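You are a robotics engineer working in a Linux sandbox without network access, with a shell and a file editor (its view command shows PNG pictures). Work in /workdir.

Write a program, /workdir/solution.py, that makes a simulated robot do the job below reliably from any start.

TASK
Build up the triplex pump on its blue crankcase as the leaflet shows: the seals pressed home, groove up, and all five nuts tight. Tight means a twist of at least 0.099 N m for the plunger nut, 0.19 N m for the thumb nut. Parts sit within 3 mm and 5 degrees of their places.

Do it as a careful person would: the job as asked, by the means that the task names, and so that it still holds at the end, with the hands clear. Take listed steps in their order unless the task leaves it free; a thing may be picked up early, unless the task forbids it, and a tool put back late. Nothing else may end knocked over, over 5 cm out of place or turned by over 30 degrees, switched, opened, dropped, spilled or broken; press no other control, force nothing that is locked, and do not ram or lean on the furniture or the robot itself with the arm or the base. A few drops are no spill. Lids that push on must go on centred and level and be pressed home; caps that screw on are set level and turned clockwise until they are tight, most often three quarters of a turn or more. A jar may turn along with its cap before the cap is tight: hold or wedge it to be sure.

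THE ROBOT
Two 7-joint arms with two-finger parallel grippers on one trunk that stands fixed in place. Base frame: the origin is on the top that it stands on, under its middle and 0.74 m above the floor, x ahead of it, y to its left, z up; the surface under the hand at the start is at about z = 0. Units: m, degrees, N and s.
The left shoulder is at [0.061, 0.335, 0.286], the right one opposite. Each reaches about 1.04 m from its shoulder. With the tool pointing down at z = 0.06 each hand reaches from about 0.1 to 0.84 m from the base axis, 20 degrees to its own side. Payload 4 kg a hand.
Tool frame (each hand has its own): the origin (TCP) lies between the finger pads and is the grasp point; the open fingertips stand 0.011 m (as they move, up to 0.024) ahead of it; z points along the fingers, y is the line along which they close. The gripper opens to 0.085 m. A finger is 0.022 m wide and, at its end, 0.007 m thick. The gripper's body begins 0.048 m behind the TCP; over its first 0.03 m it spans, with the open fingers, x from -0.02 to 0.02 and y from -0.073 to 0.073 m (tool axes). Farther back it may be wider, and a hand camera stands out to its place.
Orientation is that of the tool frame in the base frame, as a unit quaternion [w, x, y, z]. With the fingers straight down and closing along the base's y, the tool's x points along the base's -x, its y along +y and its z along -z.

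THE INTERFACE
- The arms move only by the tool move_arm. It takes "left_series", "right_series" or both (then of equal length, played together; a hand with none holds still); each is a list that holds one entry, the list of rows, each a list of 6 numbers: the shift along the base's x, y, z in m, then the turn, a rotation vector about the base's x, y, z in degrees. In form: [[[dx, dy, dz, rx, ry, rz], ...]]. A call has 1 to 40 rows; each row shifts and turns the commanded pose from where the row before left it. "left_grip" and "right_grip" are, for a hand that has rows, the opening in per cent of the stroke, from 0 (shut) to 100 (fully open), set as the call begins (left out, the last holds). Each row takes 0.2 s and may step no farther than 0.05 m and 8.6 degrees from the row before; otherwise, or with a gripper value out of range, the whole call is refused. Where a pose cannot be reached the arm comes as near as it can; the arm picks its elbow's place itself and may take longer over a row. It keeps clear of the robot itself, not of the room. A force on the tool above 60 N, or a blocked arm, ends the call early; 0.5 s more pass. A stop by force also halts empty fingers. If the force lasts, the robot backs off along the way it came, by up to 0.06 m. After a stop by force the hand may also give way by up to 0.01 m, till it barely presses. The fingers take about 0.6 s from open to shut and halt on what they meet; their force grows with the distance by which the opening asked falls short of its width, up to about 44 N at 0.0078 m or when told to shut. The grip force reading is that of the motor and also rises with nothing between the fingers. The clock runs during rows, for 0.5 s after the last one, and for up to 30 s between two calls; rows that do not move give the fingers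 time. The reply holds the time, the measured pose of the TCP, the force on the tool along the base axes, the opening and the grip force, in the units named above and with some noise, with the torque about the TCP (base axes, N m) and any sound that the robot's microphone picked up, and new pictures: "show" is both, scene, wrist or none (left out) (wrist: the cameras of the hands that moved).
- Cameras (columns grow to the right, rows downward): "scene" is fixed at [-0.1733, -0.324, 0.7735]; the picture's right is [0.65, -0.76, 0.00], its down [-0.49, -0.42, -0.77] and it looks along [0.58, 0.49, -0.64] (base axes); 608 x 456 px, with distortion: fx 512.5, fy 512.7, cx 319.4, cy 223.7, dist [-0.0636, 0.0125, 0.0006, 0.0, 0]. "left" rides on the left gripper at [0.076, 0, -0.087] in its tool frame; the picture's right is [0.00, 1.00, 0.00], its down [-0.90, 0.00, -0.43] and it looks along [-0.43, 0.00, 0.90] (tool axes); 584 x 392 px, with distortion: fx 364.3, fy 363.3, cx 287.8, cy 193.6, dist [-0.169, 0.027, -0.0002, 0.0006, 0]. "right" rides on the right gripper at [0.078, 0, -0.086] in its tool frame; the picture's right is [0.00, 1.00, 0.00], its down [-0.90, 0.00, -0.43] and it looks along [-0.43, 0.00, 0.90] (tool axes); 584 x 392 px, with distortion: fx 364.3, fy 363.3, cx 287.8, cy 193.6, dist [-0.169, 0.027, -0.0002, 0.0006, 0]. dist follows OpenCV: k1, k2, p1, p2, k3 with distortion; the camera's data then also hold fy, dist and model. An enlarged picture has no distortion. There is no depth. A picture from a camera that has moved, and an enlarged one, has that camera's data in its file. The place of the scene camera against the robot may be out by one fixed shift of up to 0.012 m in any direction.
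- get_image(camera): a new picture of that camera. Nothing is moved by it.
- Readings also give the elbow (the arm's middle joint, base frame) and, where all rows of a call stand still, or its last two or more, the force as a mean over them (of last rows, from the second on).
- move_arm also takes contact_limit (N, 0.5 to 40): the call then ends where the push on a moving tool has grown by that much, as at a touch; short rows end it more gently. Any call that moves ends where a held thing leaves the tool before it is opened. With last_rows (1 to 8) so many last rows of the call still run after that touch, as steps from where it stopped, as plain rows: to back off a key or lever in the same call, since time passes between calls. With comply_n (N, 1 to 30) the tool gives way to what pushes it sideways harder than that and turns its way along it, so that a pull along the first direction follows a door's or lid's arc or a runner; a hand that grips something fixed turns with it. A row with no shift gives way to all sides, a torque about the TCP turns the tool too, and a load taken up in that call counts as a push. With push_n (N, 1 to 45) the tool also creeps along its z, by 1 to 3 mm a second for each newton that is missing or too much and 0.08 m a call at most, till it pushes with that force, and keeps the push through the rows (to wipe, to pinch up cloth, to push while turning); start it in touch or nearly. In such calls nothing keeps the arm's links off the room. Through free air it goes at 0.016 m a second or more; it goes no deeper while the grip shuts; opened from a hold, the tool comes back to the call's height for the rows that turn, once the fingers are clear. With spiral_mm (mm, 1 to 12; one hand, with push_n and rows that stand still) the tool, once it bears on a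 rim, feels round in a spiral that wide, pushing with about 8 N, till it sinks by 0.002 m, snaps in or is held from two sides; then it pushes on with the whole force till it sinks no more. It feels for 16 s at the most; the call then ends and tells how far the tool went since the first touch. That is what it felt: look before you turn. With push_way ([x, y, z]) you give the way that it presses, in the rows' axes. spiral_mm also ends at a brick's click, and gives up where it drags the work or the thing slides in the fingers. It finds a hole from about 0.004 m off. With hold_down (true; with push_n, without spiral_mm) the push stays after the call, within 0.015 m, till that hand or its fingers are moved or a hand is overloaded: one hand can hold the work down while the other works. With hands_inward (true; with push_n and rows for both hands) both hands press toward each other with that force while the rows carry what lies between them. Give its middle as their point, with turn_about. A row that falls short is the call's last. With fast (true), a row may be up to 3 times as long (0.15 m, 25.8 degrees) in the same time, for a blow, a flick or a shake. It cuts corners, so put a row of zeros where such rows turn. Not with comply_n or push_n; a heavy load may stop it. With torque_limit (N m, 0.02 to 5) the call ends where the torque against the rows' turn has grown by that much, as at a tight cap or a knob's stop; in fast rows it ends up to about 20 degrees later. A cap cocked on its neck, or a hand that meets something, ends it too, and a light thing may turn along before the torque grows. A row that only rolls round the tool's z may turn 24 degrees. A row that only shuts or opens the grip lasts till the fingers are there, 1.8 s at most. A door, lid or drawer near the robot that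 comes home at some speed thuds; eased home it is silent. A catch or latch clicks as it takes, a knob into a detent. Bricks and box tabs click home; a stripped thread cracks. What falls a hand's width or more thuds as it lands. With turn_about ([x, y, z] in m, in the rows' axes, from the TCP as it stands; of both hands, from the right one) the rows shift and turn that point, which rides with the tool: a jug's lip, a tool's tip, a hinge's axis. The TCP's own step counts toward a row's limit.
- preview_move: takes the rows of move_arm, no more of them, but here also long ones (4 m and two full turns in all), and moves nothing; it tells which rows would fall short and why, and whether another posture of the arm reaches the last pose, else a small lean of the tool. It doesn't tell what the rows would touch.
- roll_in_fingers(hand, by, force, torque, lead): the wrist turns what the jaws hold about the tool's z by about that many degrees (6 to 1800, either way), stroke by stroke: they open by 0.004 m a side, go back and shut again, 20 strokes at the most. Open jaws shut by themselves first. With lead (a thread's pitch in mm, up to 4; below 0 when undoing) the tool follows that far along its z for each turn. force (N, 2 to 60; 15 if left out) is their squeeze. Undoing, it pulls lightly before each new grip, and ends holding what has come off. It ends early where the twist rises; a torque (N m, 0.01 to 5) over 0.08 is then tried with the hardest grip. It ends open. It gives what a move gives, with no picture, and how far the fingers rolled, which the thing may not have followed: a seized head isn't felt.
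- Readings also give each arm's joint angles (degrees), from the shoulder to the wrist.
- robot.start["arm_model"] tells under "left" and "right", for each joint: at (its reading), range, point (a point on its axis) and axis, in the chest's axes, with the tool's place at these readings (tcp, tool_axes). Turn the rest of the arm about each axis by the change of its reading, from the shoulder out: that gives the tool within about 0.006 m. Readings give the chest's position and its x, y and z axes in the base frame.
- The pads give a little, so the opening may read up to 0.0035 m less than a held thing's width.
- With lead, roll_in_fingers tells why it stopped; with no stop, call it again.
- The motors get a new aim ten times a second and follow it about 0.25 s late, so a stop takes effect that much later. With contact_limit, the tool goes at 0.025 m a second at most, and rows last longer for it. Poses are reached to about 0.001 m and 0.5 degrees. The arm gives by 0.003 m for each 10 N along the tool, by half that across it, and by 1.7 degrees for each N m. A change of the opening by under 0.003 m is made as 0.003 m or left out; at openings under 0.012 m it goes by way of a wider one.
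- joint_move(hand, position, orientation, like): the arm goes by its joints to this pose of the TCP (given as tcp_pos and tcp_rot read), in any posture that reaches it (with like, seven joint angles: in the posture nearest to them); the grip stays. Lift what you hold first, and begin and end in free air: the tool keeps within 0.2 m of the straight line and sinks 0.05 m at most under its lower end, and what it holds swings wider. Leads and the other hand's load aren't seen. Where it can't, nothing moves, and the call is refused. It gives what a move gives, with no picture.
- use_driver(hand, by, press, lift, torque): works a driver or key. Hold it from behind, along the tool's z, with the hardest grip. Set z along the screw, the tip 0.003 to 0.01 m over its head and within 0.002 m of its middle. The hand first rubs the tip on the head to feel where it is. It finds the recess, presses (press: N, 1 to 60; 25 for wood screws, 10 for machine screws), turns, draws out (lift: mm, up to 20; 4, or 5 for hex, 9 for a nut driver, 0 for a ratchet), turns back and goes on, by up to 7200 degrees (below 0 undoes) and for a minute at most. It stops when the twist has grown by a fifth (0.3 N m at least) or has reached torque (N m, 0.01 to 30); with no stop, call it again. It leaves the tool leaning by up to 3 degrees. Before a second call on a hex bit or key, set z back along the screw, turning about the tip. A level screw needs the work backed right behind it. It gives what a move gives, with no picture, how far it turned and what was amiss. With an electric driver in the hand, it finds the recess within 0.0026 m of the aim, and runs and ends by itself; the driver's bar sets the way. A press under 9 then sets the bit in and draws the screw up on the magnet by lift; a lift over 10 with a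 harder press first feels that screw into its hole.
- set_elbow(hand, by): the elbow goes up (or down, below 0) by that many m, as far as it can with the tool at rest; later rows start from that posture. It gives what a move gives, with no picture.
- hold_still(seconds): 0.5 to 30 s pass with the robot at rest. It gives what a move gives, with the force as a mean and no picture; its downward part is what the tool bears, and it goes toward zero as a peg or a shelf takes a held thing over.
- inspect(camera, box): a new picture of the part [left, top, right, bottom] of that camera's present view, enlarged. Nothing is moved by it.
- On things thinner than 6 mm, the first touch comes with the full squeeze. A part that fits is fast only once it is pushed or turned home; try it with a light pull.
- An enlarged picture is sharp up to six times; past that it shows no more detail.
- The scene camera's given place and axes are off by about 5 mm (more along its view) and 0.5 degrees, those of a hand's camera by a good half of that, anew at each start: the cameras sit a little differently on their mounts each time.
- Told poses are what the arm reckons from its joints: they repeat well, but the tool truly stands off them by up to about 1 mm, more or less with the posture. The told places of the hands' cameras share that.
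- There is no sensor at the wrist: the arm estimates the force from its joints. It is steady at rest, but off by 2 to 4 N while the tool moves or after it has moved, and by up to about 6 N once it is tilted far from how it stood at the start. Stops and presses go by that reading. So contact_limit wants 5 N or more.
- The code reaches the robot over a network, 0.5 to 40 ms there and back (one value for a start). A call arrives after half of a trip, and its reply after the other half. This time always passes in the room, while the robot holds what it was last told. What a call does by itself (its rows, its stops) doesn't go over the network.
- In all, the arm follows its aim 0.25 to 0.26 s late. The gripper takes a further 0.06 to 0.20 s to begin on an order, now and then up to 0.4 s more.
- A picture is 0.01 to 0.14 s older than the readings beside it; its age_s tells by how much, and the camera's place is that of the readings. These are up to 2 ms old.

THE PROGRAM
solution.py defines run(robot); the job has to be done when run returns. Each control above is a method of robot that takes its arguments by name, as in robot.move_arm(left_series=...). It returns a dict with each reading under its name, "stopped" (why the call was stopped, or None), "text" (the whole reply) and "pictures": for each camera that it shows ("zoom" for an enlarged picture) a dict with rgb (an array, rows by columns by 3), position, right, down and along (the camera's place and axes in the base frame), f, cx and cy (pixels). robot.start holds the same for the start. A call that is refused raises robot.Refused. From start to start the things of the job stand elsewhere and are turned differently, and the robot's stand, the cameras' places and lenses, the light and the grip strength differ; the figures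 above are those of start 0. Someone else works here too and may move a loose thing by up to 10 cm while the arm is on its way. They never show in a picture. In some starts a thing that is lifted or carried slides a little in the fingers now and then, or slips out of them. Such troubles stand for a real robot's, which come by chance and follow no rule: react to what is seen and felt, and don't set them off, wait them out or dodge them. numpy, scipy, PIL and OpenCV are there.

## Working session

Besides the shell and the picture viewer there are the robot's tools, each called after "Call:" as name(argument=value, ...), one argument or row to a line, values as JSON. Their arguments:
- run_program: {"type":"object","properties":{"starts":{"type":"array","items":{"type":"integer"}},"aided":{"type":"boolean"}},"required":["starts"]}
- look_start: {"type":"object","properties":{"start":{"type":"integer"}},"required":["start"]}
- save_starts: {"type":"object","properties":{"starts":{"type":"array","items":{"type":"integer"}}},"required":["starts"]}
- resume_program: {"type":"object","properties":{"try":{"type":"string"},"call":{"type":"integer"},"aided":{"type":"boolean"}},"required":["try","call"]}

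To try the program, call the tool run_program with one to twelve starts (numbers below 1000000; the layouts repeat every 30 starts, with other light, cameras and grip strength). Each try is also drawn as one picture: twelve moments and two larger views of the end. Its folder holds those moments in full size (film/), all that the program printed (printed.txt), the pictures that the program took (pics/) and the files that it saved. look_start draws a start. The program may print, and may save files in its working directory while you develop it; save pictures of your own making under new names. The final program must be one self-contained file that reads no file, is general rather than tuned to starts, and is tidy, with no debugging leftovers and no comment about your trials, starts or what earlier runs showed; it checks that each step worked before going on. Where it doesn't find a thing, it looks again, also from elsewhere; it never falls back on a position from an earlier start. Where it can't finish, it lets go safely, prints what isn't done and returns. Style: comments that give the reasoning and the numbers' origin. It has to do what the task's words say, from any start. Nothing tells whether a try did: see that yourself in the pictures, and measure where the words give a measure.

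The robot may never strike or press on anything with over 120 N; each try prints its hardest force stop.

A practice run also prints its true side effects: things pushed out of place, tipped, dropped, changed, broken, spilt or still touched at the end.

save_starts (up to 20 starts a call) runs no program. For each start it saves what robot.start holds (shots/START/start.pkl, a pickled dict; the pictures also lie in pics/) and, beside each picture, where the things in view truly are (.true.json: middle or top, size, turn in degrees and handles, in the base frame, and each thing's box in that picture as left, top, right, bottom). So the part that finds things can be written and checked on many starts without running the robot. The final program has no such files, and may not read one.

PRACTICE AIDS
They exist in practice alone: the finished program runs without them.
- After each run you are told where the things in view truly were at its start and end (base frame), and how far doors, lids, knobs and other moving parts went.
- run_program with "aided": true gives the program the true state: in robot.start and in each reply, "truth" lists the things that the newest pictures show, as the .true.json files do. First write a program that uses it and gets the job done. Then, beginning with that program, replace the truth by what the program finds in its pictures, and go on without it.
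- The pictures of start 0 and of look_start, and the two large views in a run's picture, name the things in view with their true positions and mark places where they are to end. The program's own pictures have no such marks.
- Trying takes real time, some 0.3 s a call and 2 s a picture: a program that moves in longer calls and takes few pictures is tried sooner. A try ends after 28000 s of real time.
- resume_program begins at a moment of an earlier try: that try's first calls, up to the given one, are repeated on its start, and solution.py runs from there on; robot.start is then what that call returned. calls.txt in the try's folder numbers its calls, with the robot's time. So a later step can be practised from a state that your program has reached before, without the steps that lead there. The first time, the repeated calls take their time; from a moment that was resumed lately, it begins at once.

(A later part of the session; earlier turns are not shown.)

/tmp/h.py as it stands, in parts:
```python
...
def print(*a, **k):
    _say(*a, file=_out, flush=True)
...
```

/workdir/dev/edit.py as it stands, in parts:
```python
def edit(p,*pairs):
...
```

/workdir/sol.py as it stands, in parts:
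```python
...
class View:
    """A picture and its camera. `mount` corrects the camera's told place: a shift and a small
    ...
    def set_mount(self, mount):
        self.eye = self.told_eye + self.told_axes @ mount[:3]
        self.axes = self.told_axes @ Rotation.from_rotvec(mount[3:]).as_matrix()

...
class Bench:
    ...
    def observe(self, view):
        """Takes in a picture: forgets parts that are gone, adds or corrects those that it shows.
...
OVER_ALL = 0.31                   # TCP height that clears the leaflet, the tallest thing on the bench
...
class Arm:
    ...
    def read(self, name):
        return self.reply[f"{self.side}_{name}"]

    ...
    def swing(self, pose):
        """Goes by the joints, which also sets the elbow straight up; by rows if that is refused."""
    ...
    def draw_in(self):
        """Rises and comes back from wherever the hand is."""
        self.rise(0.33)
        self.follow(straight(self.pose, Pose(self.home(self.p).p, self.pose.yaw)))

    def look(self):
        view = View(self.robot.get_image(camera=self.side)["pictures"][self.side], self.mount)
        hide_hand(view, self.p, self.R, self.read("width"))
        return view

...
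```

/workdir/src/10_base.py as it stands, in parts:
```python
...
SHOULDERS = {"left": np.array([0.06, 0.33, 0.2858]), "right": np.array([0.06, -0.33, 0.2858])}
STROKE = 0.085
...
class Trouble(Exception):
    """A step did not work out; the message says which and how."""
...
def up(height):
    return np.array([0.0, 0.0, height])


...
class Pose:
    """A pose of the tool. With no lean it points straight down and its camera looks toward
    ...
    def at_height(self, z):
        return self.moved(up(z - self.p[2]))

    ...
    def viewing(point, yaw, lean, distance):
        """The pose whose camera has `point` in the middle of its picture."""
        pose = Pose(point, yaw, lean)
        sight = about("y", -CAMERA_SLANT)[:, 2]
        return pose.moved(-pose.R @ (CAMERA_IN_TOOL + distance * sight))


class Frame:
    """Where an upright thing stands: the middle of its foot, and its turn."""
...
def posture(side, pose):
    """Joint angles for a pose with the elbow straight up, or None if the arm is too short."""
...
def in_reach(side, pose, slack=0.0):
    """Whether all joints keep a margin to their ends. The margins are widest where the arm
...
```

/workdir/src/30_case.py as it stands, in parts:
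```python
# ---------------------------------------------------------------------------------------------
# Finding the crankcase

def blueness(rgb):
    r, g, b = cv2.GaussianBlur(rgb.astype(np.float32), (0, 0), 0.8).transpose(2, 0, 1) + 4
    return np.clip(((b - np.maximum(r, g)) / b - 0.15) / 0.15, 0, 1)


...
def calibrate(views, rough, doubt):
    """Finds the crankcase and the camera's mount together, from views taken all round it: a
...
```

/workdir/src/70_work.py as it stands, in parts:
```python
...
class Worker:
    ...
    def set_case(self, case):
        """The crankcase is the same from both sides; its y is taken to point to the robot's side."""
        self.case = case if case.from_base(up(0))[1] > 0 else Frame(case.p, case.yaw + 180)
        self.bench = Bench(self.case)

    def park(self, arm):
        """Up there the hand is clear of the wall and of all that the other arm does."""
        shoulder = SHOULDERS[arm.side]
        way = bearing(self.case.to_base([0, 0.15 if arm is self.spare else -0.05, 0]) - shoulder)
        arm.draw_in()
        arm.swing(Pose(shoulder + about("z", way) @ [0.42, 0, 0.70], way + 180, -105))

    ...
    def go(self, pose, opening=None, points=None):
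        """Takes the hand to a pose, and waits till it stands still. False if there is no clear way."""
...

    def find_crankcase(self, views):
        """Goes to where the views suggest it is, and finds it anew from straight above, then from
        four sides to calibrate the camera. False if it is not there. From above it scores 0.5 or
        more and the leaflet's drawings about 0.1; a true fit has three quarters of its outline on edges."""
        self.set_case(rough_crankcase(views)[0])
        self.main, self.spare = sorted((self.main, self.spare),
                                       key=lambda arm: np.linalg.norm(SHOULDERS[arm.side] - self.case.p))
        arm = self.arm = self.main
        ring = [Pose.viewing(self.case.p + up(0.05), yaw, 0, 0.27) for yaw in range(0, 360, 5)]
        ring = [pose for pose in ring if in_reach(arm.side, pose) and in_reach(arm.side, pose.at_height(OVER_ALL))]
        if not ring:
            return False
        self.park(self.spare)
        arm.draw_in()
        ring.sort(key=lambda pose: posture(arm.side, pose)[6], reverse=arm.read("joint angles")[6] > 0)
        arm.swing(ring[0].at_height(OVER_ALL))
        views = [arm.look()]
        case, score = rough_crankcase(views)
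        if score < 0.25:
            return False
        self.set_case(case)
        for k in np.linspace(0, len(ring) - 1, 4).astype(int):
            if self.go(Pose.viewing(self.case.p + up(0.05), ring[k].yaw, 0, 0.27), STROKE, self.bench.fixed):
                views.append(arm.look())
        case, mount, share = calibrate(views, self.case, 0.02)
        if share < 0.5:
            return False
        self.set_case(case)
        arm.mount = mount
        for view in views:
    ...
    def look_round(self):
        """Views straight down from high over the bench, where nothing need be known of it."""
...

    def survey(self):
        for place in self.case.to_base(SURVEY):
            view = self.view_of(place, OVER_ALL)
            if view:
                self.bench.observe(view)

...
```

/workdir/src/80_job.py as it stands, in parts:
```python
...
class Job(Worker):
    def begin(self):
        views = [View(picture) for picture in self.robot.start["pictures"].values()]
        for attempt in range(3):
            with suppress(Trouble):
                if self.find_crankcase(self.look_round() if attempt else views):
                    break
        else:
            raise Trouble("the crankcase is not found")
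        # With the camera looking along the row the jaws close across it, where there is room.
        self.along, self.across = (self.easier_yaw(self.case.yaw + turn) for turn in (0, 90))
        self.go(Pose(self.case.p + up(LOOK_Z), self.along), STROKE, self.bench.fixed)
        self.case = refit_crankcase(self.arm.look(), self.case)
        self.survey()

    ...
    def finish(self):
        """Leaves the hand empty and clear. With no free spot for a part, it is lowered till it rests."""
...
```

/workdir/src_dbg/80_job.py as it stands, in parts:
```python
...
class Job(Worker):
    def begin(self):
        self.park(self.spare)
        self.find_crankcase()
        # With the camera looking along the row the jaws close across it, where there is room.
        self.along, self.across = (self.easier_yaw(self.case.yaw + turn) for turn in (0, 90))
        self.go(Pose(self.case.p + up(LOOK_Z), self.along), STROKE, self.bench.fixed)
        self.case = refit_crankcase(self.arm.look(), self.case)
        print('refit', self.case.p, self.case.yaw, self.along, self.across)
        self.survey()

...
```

Call:
run_program(
  starts=[2,4,0,22],
  aided=true,
)

```text
start 2: the program ran to its end; ended at 174 s after 84 calls; force stops 0; side effects: none; picture: runs/023_start2/film.png
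truly, at the start (base frame, m): ceramic plunger middle [0.202, 0.291, 0.02], turned 4.0 degrees; brass ring middle [0.147, 0.388, 0.005], turned 155.0 degrees; ceramic plunger middle [0.188, 0.457, 0.02], turned -116.0 degrees; brass ring middle [0.391, -0.035, 0.005], turned -47.0 degrees; ceramic plunger middle [0.283, 0.429, 0.02], turned -1.0 degrees; brass ring middle [0.122, 0.021, 0.005], turned -131.0 degrees; pump manifold middle [0.33, 0.046, 0.028], turned -177.0 degrees; plunger nut middle [0.416, 0.325, 0.007], turned -96.0 degrees; plunger seal middle [0.393, 0.438, 0.005], turned 106.0 degrees; plunger nut middle [0.209, 0.369, 0.007], turned 57.0 degrees; plunger seal middle [0.207, 0.067, 0.005], turned 67.0 degrees; plunger nut middle [0.406, 0.622, 0.007], turned 161.0 degrees; plunger seal middle [0.114, 0.186, 0.005], turned 104.0 degrees; thumb nut middle [0.271, 0.52, 0.007], turned -94.0 degrees; push pin middle [0.297, -0.135, 0.016], turned -90.0 degrees; trigger spring middle [0.337, -0.175, 0.025], turned -90.0 degrees
truly, at the end (base frame, m): ceramic plunger middle [0.202, 0.291, 0.02], turned 4.0 degrees; brass ring middle [0.147, 0.388, 0.005], turned 155.0 degrees; ceramic plunger middle [0.188, 0.457, 0.02], turned -116.0 degrees; brass ring middle [0.391, -0.035, 0.005], turned -47.0 degrees; ceramic plunger middle [0.31, 0.23, 0.068], turned -120.0 degrees; brass ring middle [0.122, 0.021, 0.005], turned -131.0 degrees; pump manifold middle [0.33, 0.046, 0.028], turned -177.0 degrees; plunger nut middle [0.416, 0.325, 0.007], turned -96.0 degrees; plunger seal middle [0.393, 0.438, 0.005], turned 106.0 degrees; plunger nut middle [0.209, 0.369, 0.007], turned 57.0 degrees; plunger seal middle [0.207, 0.067, 0.005], turned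 67.0 degrees; plunger nut middle [0.406, 0.622, 0.007], turned 161.0 degrees; plunger seal middle [0.114, 0.186, 0.005], turned 104.0 degrees; thumb nut middle [0.271, 0.52, 0.007], turned -94.0 degrees; leaflet middle [0.576, 0.284, 0.133], turned -90.0 degrees
rough 1 [ 0.45 -0.35  0.  ] 0.0 0.78
rough 2 [ 0.468 -0.479  0.   ] 0.0 0.01
rough 3 [0.312 0.271 0.   ] 90.0 0.71
rough 4 [0.309 0.265 0.   ] 90.0 0.69
left [3.102e-01 2.695e-01 1.000e-04] 90.0 15 116.2
0.0010243182041834165

start 4: the program crashed; ended at 33 s after 16 calls; force stops 1, the hardest at 60 N; side effects: none; picture: runs/023_start4/film.png
truly, at the start (base frame, m): ceramic plunger middle [0.171, -0.36, 0.02], turned -25.0 degrees; brass ring middle [0.598, -0.273, 0.005], turned -108.0 degrees; ceramic plunger middle [0.269, -0.155, 0.02], turned 111.0 degrees; brass ring middle [0.477, -0.517, 0.005], turned -90.0 degrees; ceramic plunger middle [0.299, 0.056, 0.02], turned -75.0 degrees; brass ring middle [0.215, -0.319, 0.005], turned 0.0 degrees; pump manifold middle [0.676, -0.395, 0.028], turned -49.0 degrees; plunger nut middle [0.35, -0.464, 0.007], turned -121.0 degrees; plunger seal middle [0.293, -0.353, 0.005], turned 113.0 degrees; plunger nut middle [0.294, -0.08, 0.007], turned 130.0 degrees; plunger seal middle [0.426, -0.459, 0.005], turned -59.0 degrees; plunger nut middle [0.35, -0.363, 0.007], turned 173.0 degrees; plunger seal middle [0.448, -0.133, 0.005], turned -32.0 degrees; thumb nut middle [0.195, 0.071, 0.007], turned -156.0 degrees; leaflet middle [0.607, -0.072, 0.133], turned -45.0 degrees; safety catch middle [0.665, -0.605, 0.01], turned -45.0 degrees
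truly, at the end (base frame, m): ceramic plunger middle [0.171, -0.36, 0.02], turned -25.0 degrees; brass ring middle [0.598, -0.273, 0.005], turned -108.0 degrees; ceramic plunger middle [0.269, -0.155, 0.02], turned 111.0 degrees; brass ring middle [0.477, -0.517, 0.005], turned -90.0 degrees; ceramic plunger middle [0.299, 0.056, 0.02], turned -75.0 degrees; brass ring middle [0.215, -0.319, 0.005], turned 0.0 degrees; pump manifold middle [0.676, -0.395, 0.028], turned -49.0 degrees; plunger nut middle [0.35, -0.464, 0.007], turned -121.0 degrees; plunger seal middle [0.293, -0.353, 0.005], turned 113.0 degrees; plunger nut middle [0.294, -0.08, 0.007], turned 130.0 degrees; plunger seal middle [0.426, -0.459, 0.005], turned -59.0 degrees; plunger nut middle [0.35, -0.363, 0.007], turned 173.0 degrees; plunger seal middle [0.448, -0.133, 0.005], turned -32.0 degrees; thumb nut middle [0.034, -0.163, 0.007], turned -20.0 degrees; thumb nut middle [0.195, 0.071, 0.007], turned -156.0 degrees; leaflet middle [0.607, -0.072, 0.133], turned -45.0 degrees
rough 1 [0.45 0.35 0.  ] 0.0 0.6
Traceback (most recent call last):
  File "solution.py", line 1709, in run
    job = Job(robot); job.begin()
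                      ~~~~~~~~~^^
  File "solution.py", line 1515, in begin
    raise Trouble("the crankcase is not found")
<run_path>.Trouble: the crankcase is not found

start 0: the program ran to its end; ended at 153 s after 73 calls; force stops 0; side effects: none; picture: runs/023_start0/film.png
truly, at the start (base frame, m): ceramic plunger middle [0.279, 0.363, 0.02], turned 40.0 degrees; brass ring middle [0.251, -0.075, 0.005], turned 85.0 degrees; ceramic plunger middle [0.233, 0.307, 0.02], turned -107.0 degrees; brass ring middle [0.231, 0.149, 0.005], turned 119.0 degrees; ceramic plunger middle [0.386, 0.409, 0.02], turned -109.0 degrees; brass ring middle [0.479, 0.114, 0.005], turned 120.0 degrees; pump manifold middle [0.419, -0.087, 0.028], turned 81.0 degrees; plunger nut middle [0.368, 0.367, 0.007], turned 133.0 degrees; plunger seal middle [0.304, -0.054, 0.005], turned 49.0 degrees; plunger nut middle [0.299, 0.431, 0.007], turned 80.0 degrees; plunger seal middle [0.491, 0.198, 0.005], turned -47.0 degrees; plunger nut middle [0.479, 0.311, 0.007], turned -132.0 degrees; plunger seal middle [0.343, -0.185, 0.005], turned -57.0 degrees; thumb nut middle [0.472, 0.45, 0.007], turned -107.0 degrees; leaflet middle [0.629, 0.17, 0.133], turned -90.0 degrees; push pin middle [0.347, -0.235, 0.016], turned -90.0 degrees
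truly, at the end (base frame, m): ceramic plunger middle [0.279, 0.363, 0.02], turned 40.0 degrees; brass ring middle [0.251, -0.075, 0.005], turned 85.0 degrees; ceramic plunger middle [0.233, 0.307, 0.02], turned -107.0 degrees; brass ring middle [0.231, 0.149, 0.005], turned 119.0 degrees; ceramic plunger middle [0.36, 0.13, 0.068], turned 121.0 degrees; brass ring middle [0.479, 0.114, 0.005], turned 120.0 degrees; pump manifold middle [0.419, -0.087, 0.028], turned 81.0 degrees; plunger nut middle [0.368, 0.367, 0.007], turned 133.0 degrees; plunger seal middle [0.304, -0.054, 0.005], turned 49.0 degrees; plunger nut middle [0.299, 0.431, 0.007], turned 80.0 degrees; plunger seal middle [0.491, 0.198, 0.005], turned -47.0 degrees; plunger nut middle [0.479, 0.311, 0.007], turned -132.0 degrees; plunger seal middle [0.343, -0.185, 0.005], turned -57.0 degrees; thumb nut middle [0.472, 0.45, 0.007], turned -107.0 degrees; thumb nut middle [0.168, 0.531, 0.007], turned 131.0 degrees; leaflet middle [0.629, 0.17, 0.133], turned -90.0 degrees
rough 1 [0.62 0.55 0.  ] 0.0 0.79
rough 2 [0.792 0.091 0.   ] 90.0 0.1
rough 3 [0.366 0.172 0.   ] 90.0 0.79
rough 4 [0.36  0.172 0.   ] 90.0 0.69
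left [ 3.616e-01  1.705e-01 -1.000e-04] 90.2 16 115.6
0.0007116501193007163

start 22: the program crashed; ended at 35 s after 16 calls; force stops 0; side effects: none; picture: runs/023_start22/film.png
truly, at the start (base frame, m): ceramic plunger middle [0.228, 0.01, 0.02], turned 35.0 degrees; brass ring middle [0.319, -0.253, 0.005], turned 91.0 degrees; ceramic plunger middle [0.43, -0.046, 0.02], turned -119.0 degrees; brass ring middle [0.454, -0.443, 0.005], turned -158.0 degrees; ceramic plunger middle [0.108, -0.217, 0.02], turned 2.0 degrees; brass ring middle [0.617, -0.217, 0.005], turned -167.0 degrees; pump manifold middle [0.593, -0.407, 0.028], turned 119.0 degrees; plunger nut middle [0.35, -0.296, 0.007], turned 105.0 degrees; plunger seal middle [0.242, -0.267, 0.005], turned -107.0 degrees; plunger nut middle [0.436, -0.104, 0.007], turned 139.0 degrees; plunger seal middle [0.321, -0.37, 0.005], turned 145.0 degrees; plunger nut middle [0.264, -0.21, 0.007], turned -10.0 degrees; plunger seal middle [0.435, -0.358, 0.005], turned 32.0 degrees; thumb nut middle [0.207, -0.165, 0.007], turned 99.0 degrees; thumb nut middle [0.504, -0.13, 0.007], turned -160.0 degrees; leaflet middle [0.607, -0.001, 0.133], turned -45.0 degrees
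truly, at the end (base frame, m): ceramic plunger middle [0.228, 0.01, 0.02], turned 35.0 degrees; brass ring middle [0.319, -0.253, 0.005], turned 91.0 degrees; ceramic plunger middle [0.43, -0.046, 0.02], turned -119.0 degrees; brass ring middle [0.454, -0.443, 0.005], turned -158.0 degrees; ceramic plunger middle [0.108, -0.217, 0.02], turned 2.0 degrees; brass ring middle [0.617, -0.217, 0.005], turned -167.0 degrees; pump manifold middle [0.593, -0.407, 0.028], turned 119.0 degrees; plunger nut middle [0.35, -0.296, 0.007], turned 105.0 degrees; plunger seal middle [0.242, -0.267, 0.005], turned -107.0 degrees; plunger nut middle [0.436, -0.104, 0.007], turned 139.0 degrees; plunger seal middle [0.321, -0.37, 0.005], turned 145.0 degrees; plunger nut middle [0.264, -0.21, 0.007], turned -10.0 degrees; plunger seal middle [0.435, -0.358, 0.005], turned 32.0 degrees; thumb nut middle [0.207, -0.165, 0.007], turned 99.0 degrees; thumb nut middle [0.504, -0.13, 0.007], turned -160.0 degrees; leaflet middle [0.607, -0.001, 0.133], turned -45.0 degrees
rough 1 [0.45 0.35 0.  ] 0.0 0.42
Traceback (most recent call last):
  File "solution.py", line 1709, in run
    job = Job(robot); job.begin()
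                      ~~~~~~~~~^^
  File "solution.py", line 1515, in begin
    raise Trouble("the crankcase is not found")
<run_path>.Trouble: the crankcase is not found
```

```bash
cd /workdir && cat runs/023_start4/calls.txt | cut -c1-250; echo; cat runs/023_start22/calls.txt | cut -c1-250
```

```text
1 2.1 s move_arm
2 3.3 s move_arm
3 11.2 s joint_move
4 11.9 s move_arm
5 13.4 s move_arm
6 15.3 s joint_move
7 16.1 s move_arm
8 16.9 s move_arm
9 25.0 s joint_move
10 25.0 s get_image
11 27.0 s joint_move
12 27.9 s move_arm
13 29.4 s move_arm
14 31.4 s joint_move
15 31.4 s get_image
16 33.4 s joint_move

1 2.1 s move_arm
2 2.9 s move_arm
3 10.6 s joint_move
4 11.3 s move_arm
5 13.1 s move_arm
6 15.5 s joint_move
7 16.7 s move_arm
8 17.7 s move_arm
9 25.7 s joint_move
10 25.7 s get_image
11 28.2 s joint_move
12 28.9 s move_arm
13 30.2 s move_arm
14 32.5 s joint_move
15 32.5 s get_image
16 35.0 s joint_move
```

View /workdir/runs/023_start4/film.png

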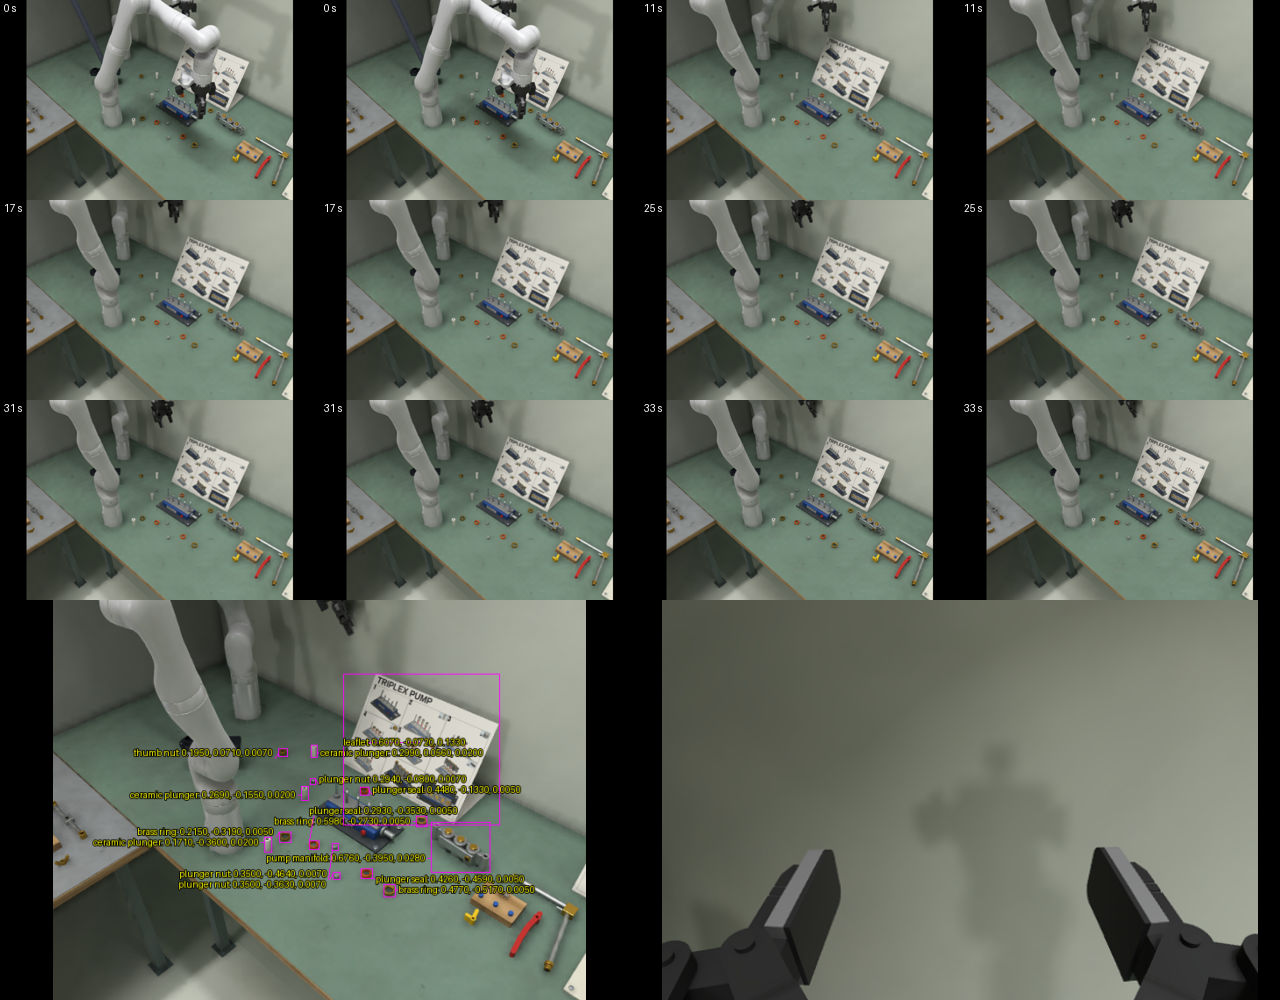

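```bash
cd /workdir && cat > dev/e.py <<'E'
from edit import edit
edit('70_work.py',
 (("    def find_crankcase(self, views):","    def survey"),
  '''    def look_round(self, arm):
        """Views to four sides from high up. The hand stays on its bearing, which is known to be free."""
        arm.draw_in()
        home, views = arm.home(arm.p), []
        for turn in (-135, -45, 45, 135):
            arm.swing(Pose(home.p, home.yaw + turn))
            views.append(arm.look())
        return views

    def find_crankcase(self):
        """Finds it in the first pictures, or else by looking round, and gives the job to the nearer arm."""
        case, score = rough_crankcase([View(picture) for picture in self.robot.start["pictures"].values()])
        if score < LIKELY_CASE:
            case, score = rough_crankcase(self.look_round(self.main) + self.look_round(self.spare))
        self.set_case(case)
        self.main, self.spare = sorted((self.main, self.spare),
                                       key=lambda arm: np.linalg.norm(SHOULDERS[arm.side] - case.p))
        self.arm = self.main
        for attempt in range(3):
            if score >= LIKELY_CASE:
                self.set_case(case)
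                self.park(self.spare)
                if self.measure_crankcase():
                    return
            case, score = rough_crankcase(self.look_round(self.main))
        raise Trouble("the crankcase is not found")

    def measure_crankcase(self):
        """Finds it anew from straight above, then from four sides to calibrate the camera. False
        if it is not there: a true fit has about three quarters of its outline on edges."""
        arm = self.arm
        ring = [Pose.viewing(self.case.p + up(0.05), yaw, 0, 0.27) for yaw in range(0, 360, 5)]
        ring = [pose for pose in ring if in_reach(arm.side, pose) and in_reach(arm.side, pose.at_height(OVER_ALL))]
        if not ring:
            return False
        arm.draw_in()
        ring.sort(key=lambda pose: posture(arm.side, pose)[6], reverse=arm.read("joint angles")[6] > 0)
        arm.swing(ring[0].at_height(OVER_ALL))
        views = [arm.look()]
        case, score = rough_crankcase(views)
        if score < LIKELY_CASE:
            return False
        self.set_case(case)
        for k in np.linspace(0, len(ring) - 1, 4).astype(int):
            if self.go(Pose.viewing(self.case.p + up(0.05), ring[k].yaw, 0, 0.27), STROKE, self.bench.fixed):
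                views.append(arm.look())
        case, mount, share = calibrate(views, self.case, 0.02)
        if share < 0.5:
            return False
        self.set_case(case)
        arm.mount = mount
        for view in views:
            view.set_mount(mount)
            self.bench.observe(view)
        return True

'''))
edit('70_work.py',("""        self.set_case(case)
        self.main, self.spare = sorted(""","""        if score < LIKELY_CASE:
            raise Trouble("the crankcase is not found")
        self.set_case(case)
        self.main, self.spare = sorted("""),
 (("        self.arm = self.main\n        for attempt in range(3):","    def measure_crankcase"),
 """        self.arm = self.main
        self.park(self.spare)
        for _ in range(3):
            if score >= LIKELY_CASE and self.measure_crankcase(case):
                return
            case, score = rough_crankcase(self.look_round(self.main))
        raise Trouble("the crankcase is not where it was seen")

"""),
 ("    def measure_crankcase(self):","    def measure_crankcase(self, rough):"),
 ("        ring = [Pose.viewing(self.case.p + up(0.05), yaw, 0, 0.27) for yaw in range(0, 360, 5)]","        ring = [Pose.viewing(rough.p + up(0.05), yaw, 0, 0.27) for yaw in range(0, 360, 5)]"))
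edit('30_case.py',("# Finding the crankcase\n\n","# Finding the crankcase\n\nLIKELY_CASE = 0.25                # in full view it scores 0.4 to 0.8, the leaflet's drawings about 0.1\n\n\n"))
edit('80_job.py',
 (("        views = [View(picture) for picture in self.robot.start","        # With the camera looking along"),
 """        self.find_crankcase()
"""))
E
cd dev && python3 e.py && cd .. && cat > dev/exp4.py <<'E'

# ---- development: a wrong or missing first guess at the crankcase
_rough = rough_crankcase; _n = [0]
def rough_crankcase(views):
    case, score = _rough(views); _n[0] += 1
    if _n[0] == 1:
        if int(case.p[1] * 1000) % 2: score = 0.1
        else: case = Frame([0.25, case.p[1] + np.sign(case.p[1]) * 0.33, 0], 0)
    print('rough', _n[0], case.p.round(3), case.yaw, round(score, 2))
    return case, score
def run(robot):
    job = Job(robot); job.begin()
    print(job.main.side, job.case.p.round(4), round(job.case.yaw, 1), len(job.bench.parts), job.arm.reply['t'])
    job.finish()
E
./build.sh dev/exp4.py; python3 dev/unused.py; sed -n '/def look_round/,/def measure_crankcase/p' src/70_work.py
```

```text
unused name CELL 776
unused name FENCE 777
    def look_round(self, arm):
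        """Views to four sides from high up. The hand stays on its bearing, which is known to be free."""
        arm.draw_in()
        home, views = arm.home(arm.p), []
        for turn in (-135, -45, 45, 135):
            arm.swing(Pose(home.p, home.yaw + turn))
            views.append(arm.look())
        return views

    def find_crankcase(self):
        """Finds it in the first pictures, or else by looking round, and gives the job to the nearer arm."""
        case, score = rough_crankcase([View(picture) for picture in self.robot.start["pictures"].values()])
        if score < LIKELY_CASE:
            case, score = rough_crankcase(self.look_round(self.main) + self.look_round(self.spare))
        if score < LIKELY_CASE:
            raise Trouble("the crankcase is not found")
        self.set_case(case)
        self.main, self.spare = sorted((self.main, self.spare),
                                       key=lambda arm: np.linalg.norm(SHOULDERS[arm.side] - case.p))
        self.arm = self.main
        self.park(self.spare)
        for _ in range(3):
            if score >= LIKELY_CASE and self.measure_crankcase(case):
                return
            case, score = rough_crankcase(self.look_round(self.main))
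        raise Trouble("the crankcase is not where it was seen")

    def measure_crankcase(self, rough):
```

Call:
run_program(
  starts=[2,4,0,22,20],
  aided=true,
)

```text
start 2: the program ran to its end; ended at 126 s after 50 calls; force stops 0; side effects: none; picture: runs/024_start2/film.png
truly, at the start (base frame, m): ceramic plunger middle [0.202, 0.291, 0.02], turned 4.0 degrees; brass ring middle [0.147, 0.388, 0.005], turned 155.0 degrees; ceramic plunger middle [0.188, 0.457, 0.02], turned -116.0 degrees; brass ring middle [0.391, -0.035, 0.005], turned -47.0 degrees; ceramic plunger middle [0.283, 0.429, 0.02], turned -1.0 degrees; brass ring middle [0.122, 0.021, 0.005], turned -131.0 degrees; pump manifold middle [0.33, 0.046, 0.028], turned -177.0 degrees; plunger nut middle [0.416, 0.325, 0.007], turned -96.0 degrees; plunger seal middle [0.393, 0.438, 0.005], turned 106.0 degrees; plunger nut middle [0.209, 0.369, 0.007], turned 57.0 degrees; plunger seal middle [0.207, 0.067, 0.005], turned 67.0 degrees; plunger nut middle [0.406, 0.622, 0.007], turned 161.0 degrees; plunger seal middle [0.114, 0.186, 0.005], turned 104.0 degrees; thumb nut middle [0.271, 0.52, 0.007], turned -94.0 degrees; push pin middle [0.297, -0.135, 0.016], turned -90.0 degrees; trigger spring middle [0.337, -0.175, 0.025], turned -90.0 degrees
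truly, at the end (base frame, m): ceramic plunger middle [0.202, 0.291, 0.02], turned 4.0 degrees; brass ring middle [0.147, 0.388, 0.005], turned 155.0 degrees; ceramic plunger middle [0.188, 0.457, 0.02], turned -116.0 degrees; brass ring middle [0.391, -0.035, 0.005], turned -47.0 degrees; ceramic plunger middle [0.283, 0.429, 0.02], turned -1.0 degrees; brass ring middle [0.122, 0.021, 0.005], turned -131.0 degrees; pump manifold middle [0.33, 0.046, 0.028], turned -177.0 degrees; plunger nut middle [0.416, 0.325, 0.007], turned -96.0 degrees; plunger seal middle [0.393, 0.438, 0.005], turned 106.0 degrees; plunger nut middle [0.209, 0.369, 0.007], turned 57.0 degrees; plunger seal middle [0.207, 0.067, 0.005], turned 67.0 degrees; plunger nut middle [0.406, 0.622, 0.007], turned 161.0 degrees; plunger seal middle [0.114, 0.186, 0.005], turned 104.0 degrees; thumb nut middle [0.07, 0.418, 0.007], turned 1.0 degrees; thumb nut middle [0.271, 0.52, 0.007], turned -94.0 degrees; leaflet middle [0.576, 0.284, 0.133], turned -90.0 degrees
rough 1 [0.312 0.265 0.   ] 90.0 0.1
rough 2 [0.315 0.265 0.   ] 90.0 0.77
rough 3 [0.309 0.268 0.   ] 90.0 0.69
left [ 3.101e-01  2.701e-01 -1.000e-04] 90.0 15 125.4

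start 4: the program ran to its end; ended at 101 s after 47 calls; force stops 0; side effects: none; picture: runs/024_start4/film.png
truly, at the start (base frame, m): ceramic plunger middle [0.171, -0.36, 0.02], turned -25.0 degrees; brass ring middle [0.598, -0.273, 0.005], turned -108.0 degrees; ceramic plunger middle [0.269, -0.155, 0.02], turned 111.0 degrees; brass ring middle [0.477, -0.517, 0.005], turned -90.0 degrees; ceramic plunger middle [0.299, 0.056, 0.02], turned -75.0 degrees; brass ring middle [0.215, -0.319, 0.005], turned 0.0 degrees; pump manifold middle [0.676, -0.395, 0.028], turned -49.0 degrees; plunger nut middle [0.35, -0.464, 0.007], turned -121.0 degrees; plunger seal middle [0.293, -0.353, 0.005], turned 113.0 degrees; plunger nut middle [0.294, -0.08, 0.007], turned 130.0 degrees; plunger seal middle [0.426, -0.459, 0.005], turned -59.0 degrees; plunger nut middle [0.35, -0.363, 0.007], turned 173.0 degrees; plunger seal middle [0.448, -0.133, 0.005], turned -32.0 degrees; thumb nut middle [0.195, 0.071, 0.007], turned -156.0 degrees; leaflet middle [0.607, -0.072, 0.133], turned -45.0 degrees; safety catch middle [0.665, -0.605, 0.01], turned -45.0 degrees
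truly, at the end (base frame, m): ceramic plunger middle [0.171, -0.36, 0.02], turned -25.0 degrees; brass ring middle [0.598, -0.273, 0.005], turned -108.0 degrees; ceramic plunger middle [0.269, -0.155, 0.02], turned 111.0 degrees; brass ring middle [0.477, -0.517, 0.005], turned -90.0 degrees; ceramic plunger middle [0.299, 0.056, 0.02], turned -75.0 degrees; brass ring middle [0.215, -0.319, 0.005], turned 0.0 degrees; pump manifold middle [0.676, -0.395, 0.028], turned -49.0 degrees; plunger nut middle [0.35, -0.464, 0.007], turned -121.0 degrees; plunger seal middle [0.293, -0.353, 0.005], turned 113.0 degrees; plunger nut middle [0.294, -0.08, 0.007], turned 130.0 degrees; plunger seal middle [0.426, -0.459, 0.005], turned -59.0 degrees; plunger nut middle [0.35, -0.363, 0.007], turned 173.0 degrees; plunger seal middle [0.448, -0.133, 0.005], turned -32.0 degrees; thumb nut middle [0.195, 0.071, 0.007], turned -156.0 degrees; leaflet middle [0.607, -0.072, 0.133], turned -45.0 degrees
rough 1 [ 0.25  -0.593  0.   ] 0.0 0.6
rough 2 [ 0.441 -0.287  0.   ] 138.0 0.24
rough 3 [ 0.42  -0.266  0.   ] 135.0 0.48
rough 4 [ 0.417 -0.26   0.   ] 135.0 0.73
right [ 4.183e-01 -2.611e-01 -1.000e-04] 135.3 16 100.2

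start 0: the program ran to its end; ended at 94 s after 36 calls; force stops 0; side effects: none; picture: runs/024_start0/film.png
truly, at the start (base frame, m): ceramic plunger middle [0.279, 0.363, 0.02], turned 40.0 degrees; brass ring middle [0.251, -0.075, 0.005], turned 85.0 degrees; ceramic plunger middle [0.233, 0.307, 0.02], turned -107.0 degrees; brass ring middle [0.231, 0.149, 0.005], turned 119.0 degrees; ceramic plunger middle [0.386, 0.409, 0.02], turned -109.0 degrees; brass ring middle [0.479, 0.114, 0.005], turned 120.0 degrees; pump manifold middle [0.419, -0.087, 0.028], turned 81.0 degrees; plunger nut middle [0.368, 0.367, 0.007], turned 133.0 degrees; plunger seal middle [0.304, -0.054, 0.005], turned 49.0 degrees; plunger nut middle [0.299, 0.431, 0.007], turned 80.0 degrees; plunger seal middle [0.491, 0.198, 0.005], turned -47.0 degrees; plunger nut middle [0.479, 0.311, 0.007], turned -132.0 degrees; plunger seal middle [0.343, -0.185, 0.005], turned -57.0 degrees; thumb nut middle [0.472, 0.45, 0.007], turned -107.0 degrees; leaflet middle [0.629, 0.17, 0.133], turned -90.0 degrees; push pin middle [0.347, -0.235, 0.016], turned -90.0 degrees
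truly, at the end (base frame, m): ceramic plunger middle [0.279, 0.363, 0.02], turned 40.0 degrees; brass ring middle [0.251, -0.075, 0.005], turned 85.0 degrees; ceramic plunger middle [0.233, 0.307, 0.02], turned -107.0 degrees; brass ring middle [0.231, 0.149, 0.005], turned 119.0 degrees; ceramic plunger middle [0.386, 0.409, 0.02], turned -109.0 degrees; brass ring middle [0.479, 0.114, 0.005], turned 120.0 degrees; pump manifold middle [0.419, -0.087, 0.028], turned 81.0 degrees; plunger nut middle [0.368, 0.367, 0.007], turned 133.0 degrees; plunger seal middle [0.304, -0.054, 0.005], turned 49.0 degrees; plunger nut middle [0.299, 0.431, 0.007], turned 80.0 degrees; plunger seal middle [0.491, 0.198, 0.005], turned -47.0 degrees; plunger nut middle [0.479, 0.311, 0.007], turned -132.0 degrees; plunger seal middle [0.343, -0.185, 0.005], turned -57.0 degrees; thumb nut middle [0.472, 0.45, 0.007], turned -107.0 degrees; leaflet middle [0.629, 0.17, 0.133], turned -90.0 degrees
rough 1 [0.25  0.496 0.   ] 0.0 0.79
rough 2 [0.363 0.184 0.   ] 90.0 0.31
left [ 0.3615  0.1703 -0.    ] 90.0 16 93.0

start 22: the program ran to its end; ended at 101 s after 47 calls; force stops 0; side effects: none; picture: runs/024_start22/film.png
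truly, at the start (base frame, m): ceramic plunger middle [0.228, 0.01, 0.02], turned 35.0 degrees; brass ring middle [0.319, -0.253, 0.005], turned 91.0 degrees; ceramic plunger middle [0.43, -0.046, 0.02], turned -119.0 degrees; brass ring middle [0.454, -0.443, 0.005], turned -158.0 degrees; ceramic plunger middle [0.108, -0.217, 0.02], turned 2.0 degrees; brass ring middle [0.617, -0.217, 0.005], turned -167.0 degrees; pump manifold middle [0.593, -0.407, 0.028], turned 119.0 degrees; plunger nut middle [0.35, -0.296, 0.007], turned 105.0 degrees; plunger seal middle [0.242, -0.267, 0.005], turned -107.0 degrees; plunger nut middle [0.436, -0.104, 0.007], turned 139.0 degrees; plunger seal middle [0.321, -0.37, 0.005], turned 145.0 degrees; plunger nut middle [0.264, -0.21, 0.007], turned -10.0 degrees; plunger seal middle [0.435, -0.358, 0.005], turned 32.0 degrees; thumb nut middle [0.207, -0.165, 0.007], turned 99.0 degrees; thumb nut middle [0.504, -0.13, 0.007], turned -160.0 degrees; leaflet middle [0.607, -0.001, 0.133], turned -45.0 degrees
truly, at the end (base frame, m): ceramic plunger middle [0.228, 0.01, 0.02], turned 35.0 degrees; brass ring middle [0.319, -0.253, 0.005], turned 91.0 degrees; ceramic plunger middle [0.43, -0.046, 0.02], turned -119.0 degrees; brass ring middle [0.454, -0.443, 0.005], turned -158.0 degrees; ceramic plunger middle [0.108, -0.217, 0.02], turned 2.0 degrees; brass ring middle [0.617, -0.217, 0.005], turned -167.0 degrees; pump manifold middle [0.593, -0.407, 0.028], turned 119.0 degrees; plunger nut middle [0.35, -0.296, 0.007], turned 105.0 degrees; plunger seal middle [0.242, -0.267, 0.005], turned -107.0 degrees; plunger nut middle [0.436, -0.104, 0.007], turned 139.0 degrees; plunger seal middle [0.321, -0.37, 0.005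], turned 145.0 degrees; plunger nut middle [0.264, -0.21, 0.007], turned -10.0 degrees; plunger seal middle [0.435, -0.358, 0.005], turned 32.0 degrees; thumb nut middle [0.207, -0.165, 0.007], turned 99.0 degrees; thumb nut middle [0.504, -0.13, 0.007], turned -160.0 degrees; leaflet middle [0.607, -0.001, 0.133], turned -45.0 degrees
rough 1 [ 0.25  -0.527  0.   ] 0.0 0.42
rough 2 [ 0.432 -0.215  0.   ] 138.0 0.25
rough 3 [ 0.42  -0.203  0.   ] 135.0 0.48
rough 4 [ 0.414 -0.188  0.   ] 135.0 0.53
right [ 4.162e-01 -1.910e-01 -1.000e-04] 135.1 15 99.8

start 20: the program ran to its end; ended at 85 s after 45 calls; force stops 0; side effects: none; picture: runs/024_start20/film.png
truly, at the start (base frame, m): ceramic plunger middle [0.255, -0.044, 0.02], turned 40.0 degrees; brass ring middle [0.613, -0.619, 0.005], turned -46.0 degrees; ceramic plunger middle [0.315, -0.012, 0.02], turned -133.0 degrees; brass ring middle [0.364, -0.53, 0.005], turned -136.0 degrees; ceramic plunger middle [0.386, -0.314, 0.02], turned -131.0 degrees; brass ring middle [0.759, -0.371, 0.005], turned -117.0 degrees; pump manifold middle [0.643, -0.304, 0.028], turned 108.0 degrees; plunger nut middle [0.236, -0.079, 0.007], turned 70.0 degrees; plunger seal middle [0.752, -0.443, 0.005], turned -78.0 degrees; plunger nut middle [0.222, -0.151, 0.007], turned -108.0 degrees; plunger seal middle [0.597, -0.425, 0.005], turned -43.0 degrees; plunger nut middle [0.42, -0.345, 0.007], turned -69.0 degrees; plunger seal middle [0.377, -0.451, 0.005], turned 72.0 degrees; thumb nut middle [0.371, -0.145, 0.007], turned -7.0 degrees; thumb nut middle [0.242, -0.254, 0.007], turned -72.0 degrees; leaflet middle [0.681, -0.083, 0.133], turned -44.0 degrees
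truly, at the end (base frame, m): ceramic plunger middle [0.255, -0.044, 0.02], turned 40.0 degrees; brass ring middle [0.613, -0.619, 0.005], turned -46.0 degrees; ceramic plunger middle [0.315, -0.012, 0.02], turned -133.0 degrees; brass ring middle [0.364, -0.53, 0.005], turned -136.0 degrees; ceramic plunger middle [0.386, -0.314, 0.02], turned -131.0 degrees; brass ring middle [0.759, -0.371, 0.005], turned -117.0 degrees; pump manifold middle [0.643, -0.304, 0.028], turned 108.0 degrees; plunger nut middle [0.236, -0.079, 0.007], turned 70.0 degrees; plunger seal middle [0.752, -0.443, 0.005], turned -78.0 degrees; plunger nut middle [0.222, -0.151, 0.007], turned -108.0 degrees; plunger seal middle [0.597, -0.425, 0.005], turned -43.0 degrees; plunger nut middle [0.42, -0.345, 0.007], turned -69.0 degrees; plunger seal middle [0.377, -0.451, 0.005], turned 72.0 degrees; thumb nut middle [0.371, -0.145, 0.007], turned -7.0 degrees; thumb nut middle [0.242, -0.254, 0.007], turned -72.0 degrees; leaflet middle [0.681, -0.083, 0.133], turned -44.0 degrees
rough 1 [ 0.25  -0.587  0.   ] 0.0 0.63
rough 2 [ 0.504 -0.29   0.   ] 138.0 0.23
rough 3 [ 0.489 -0.272  0.   ] 135.0 0.48
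rough 4 [ 0.48 -0.26  0.  ] 135.0 0.69
right [ 4.868e-01 -2.620e-01 -1.000e-04] 134.8 16 84.3
```

```bash
cd /workdir && cat > build.sh <<'E'
#!/bin/bash
cd /workdir; cat src/[0-9]*.py > sol.py; cat sol.py $1 > solution.py; python3 -c "import ast;ast.parse(open('solution.py').read())"
E
./build.sh && cmp sol.py solution.py && wc -l solution.py && grep -n -i -E "truth|debug|pickle|open\(|start [0-9]|trial" solution.py; mkdir -p keep && cp solution.py keep/final1.py
```

```text
1705 solution.py
```

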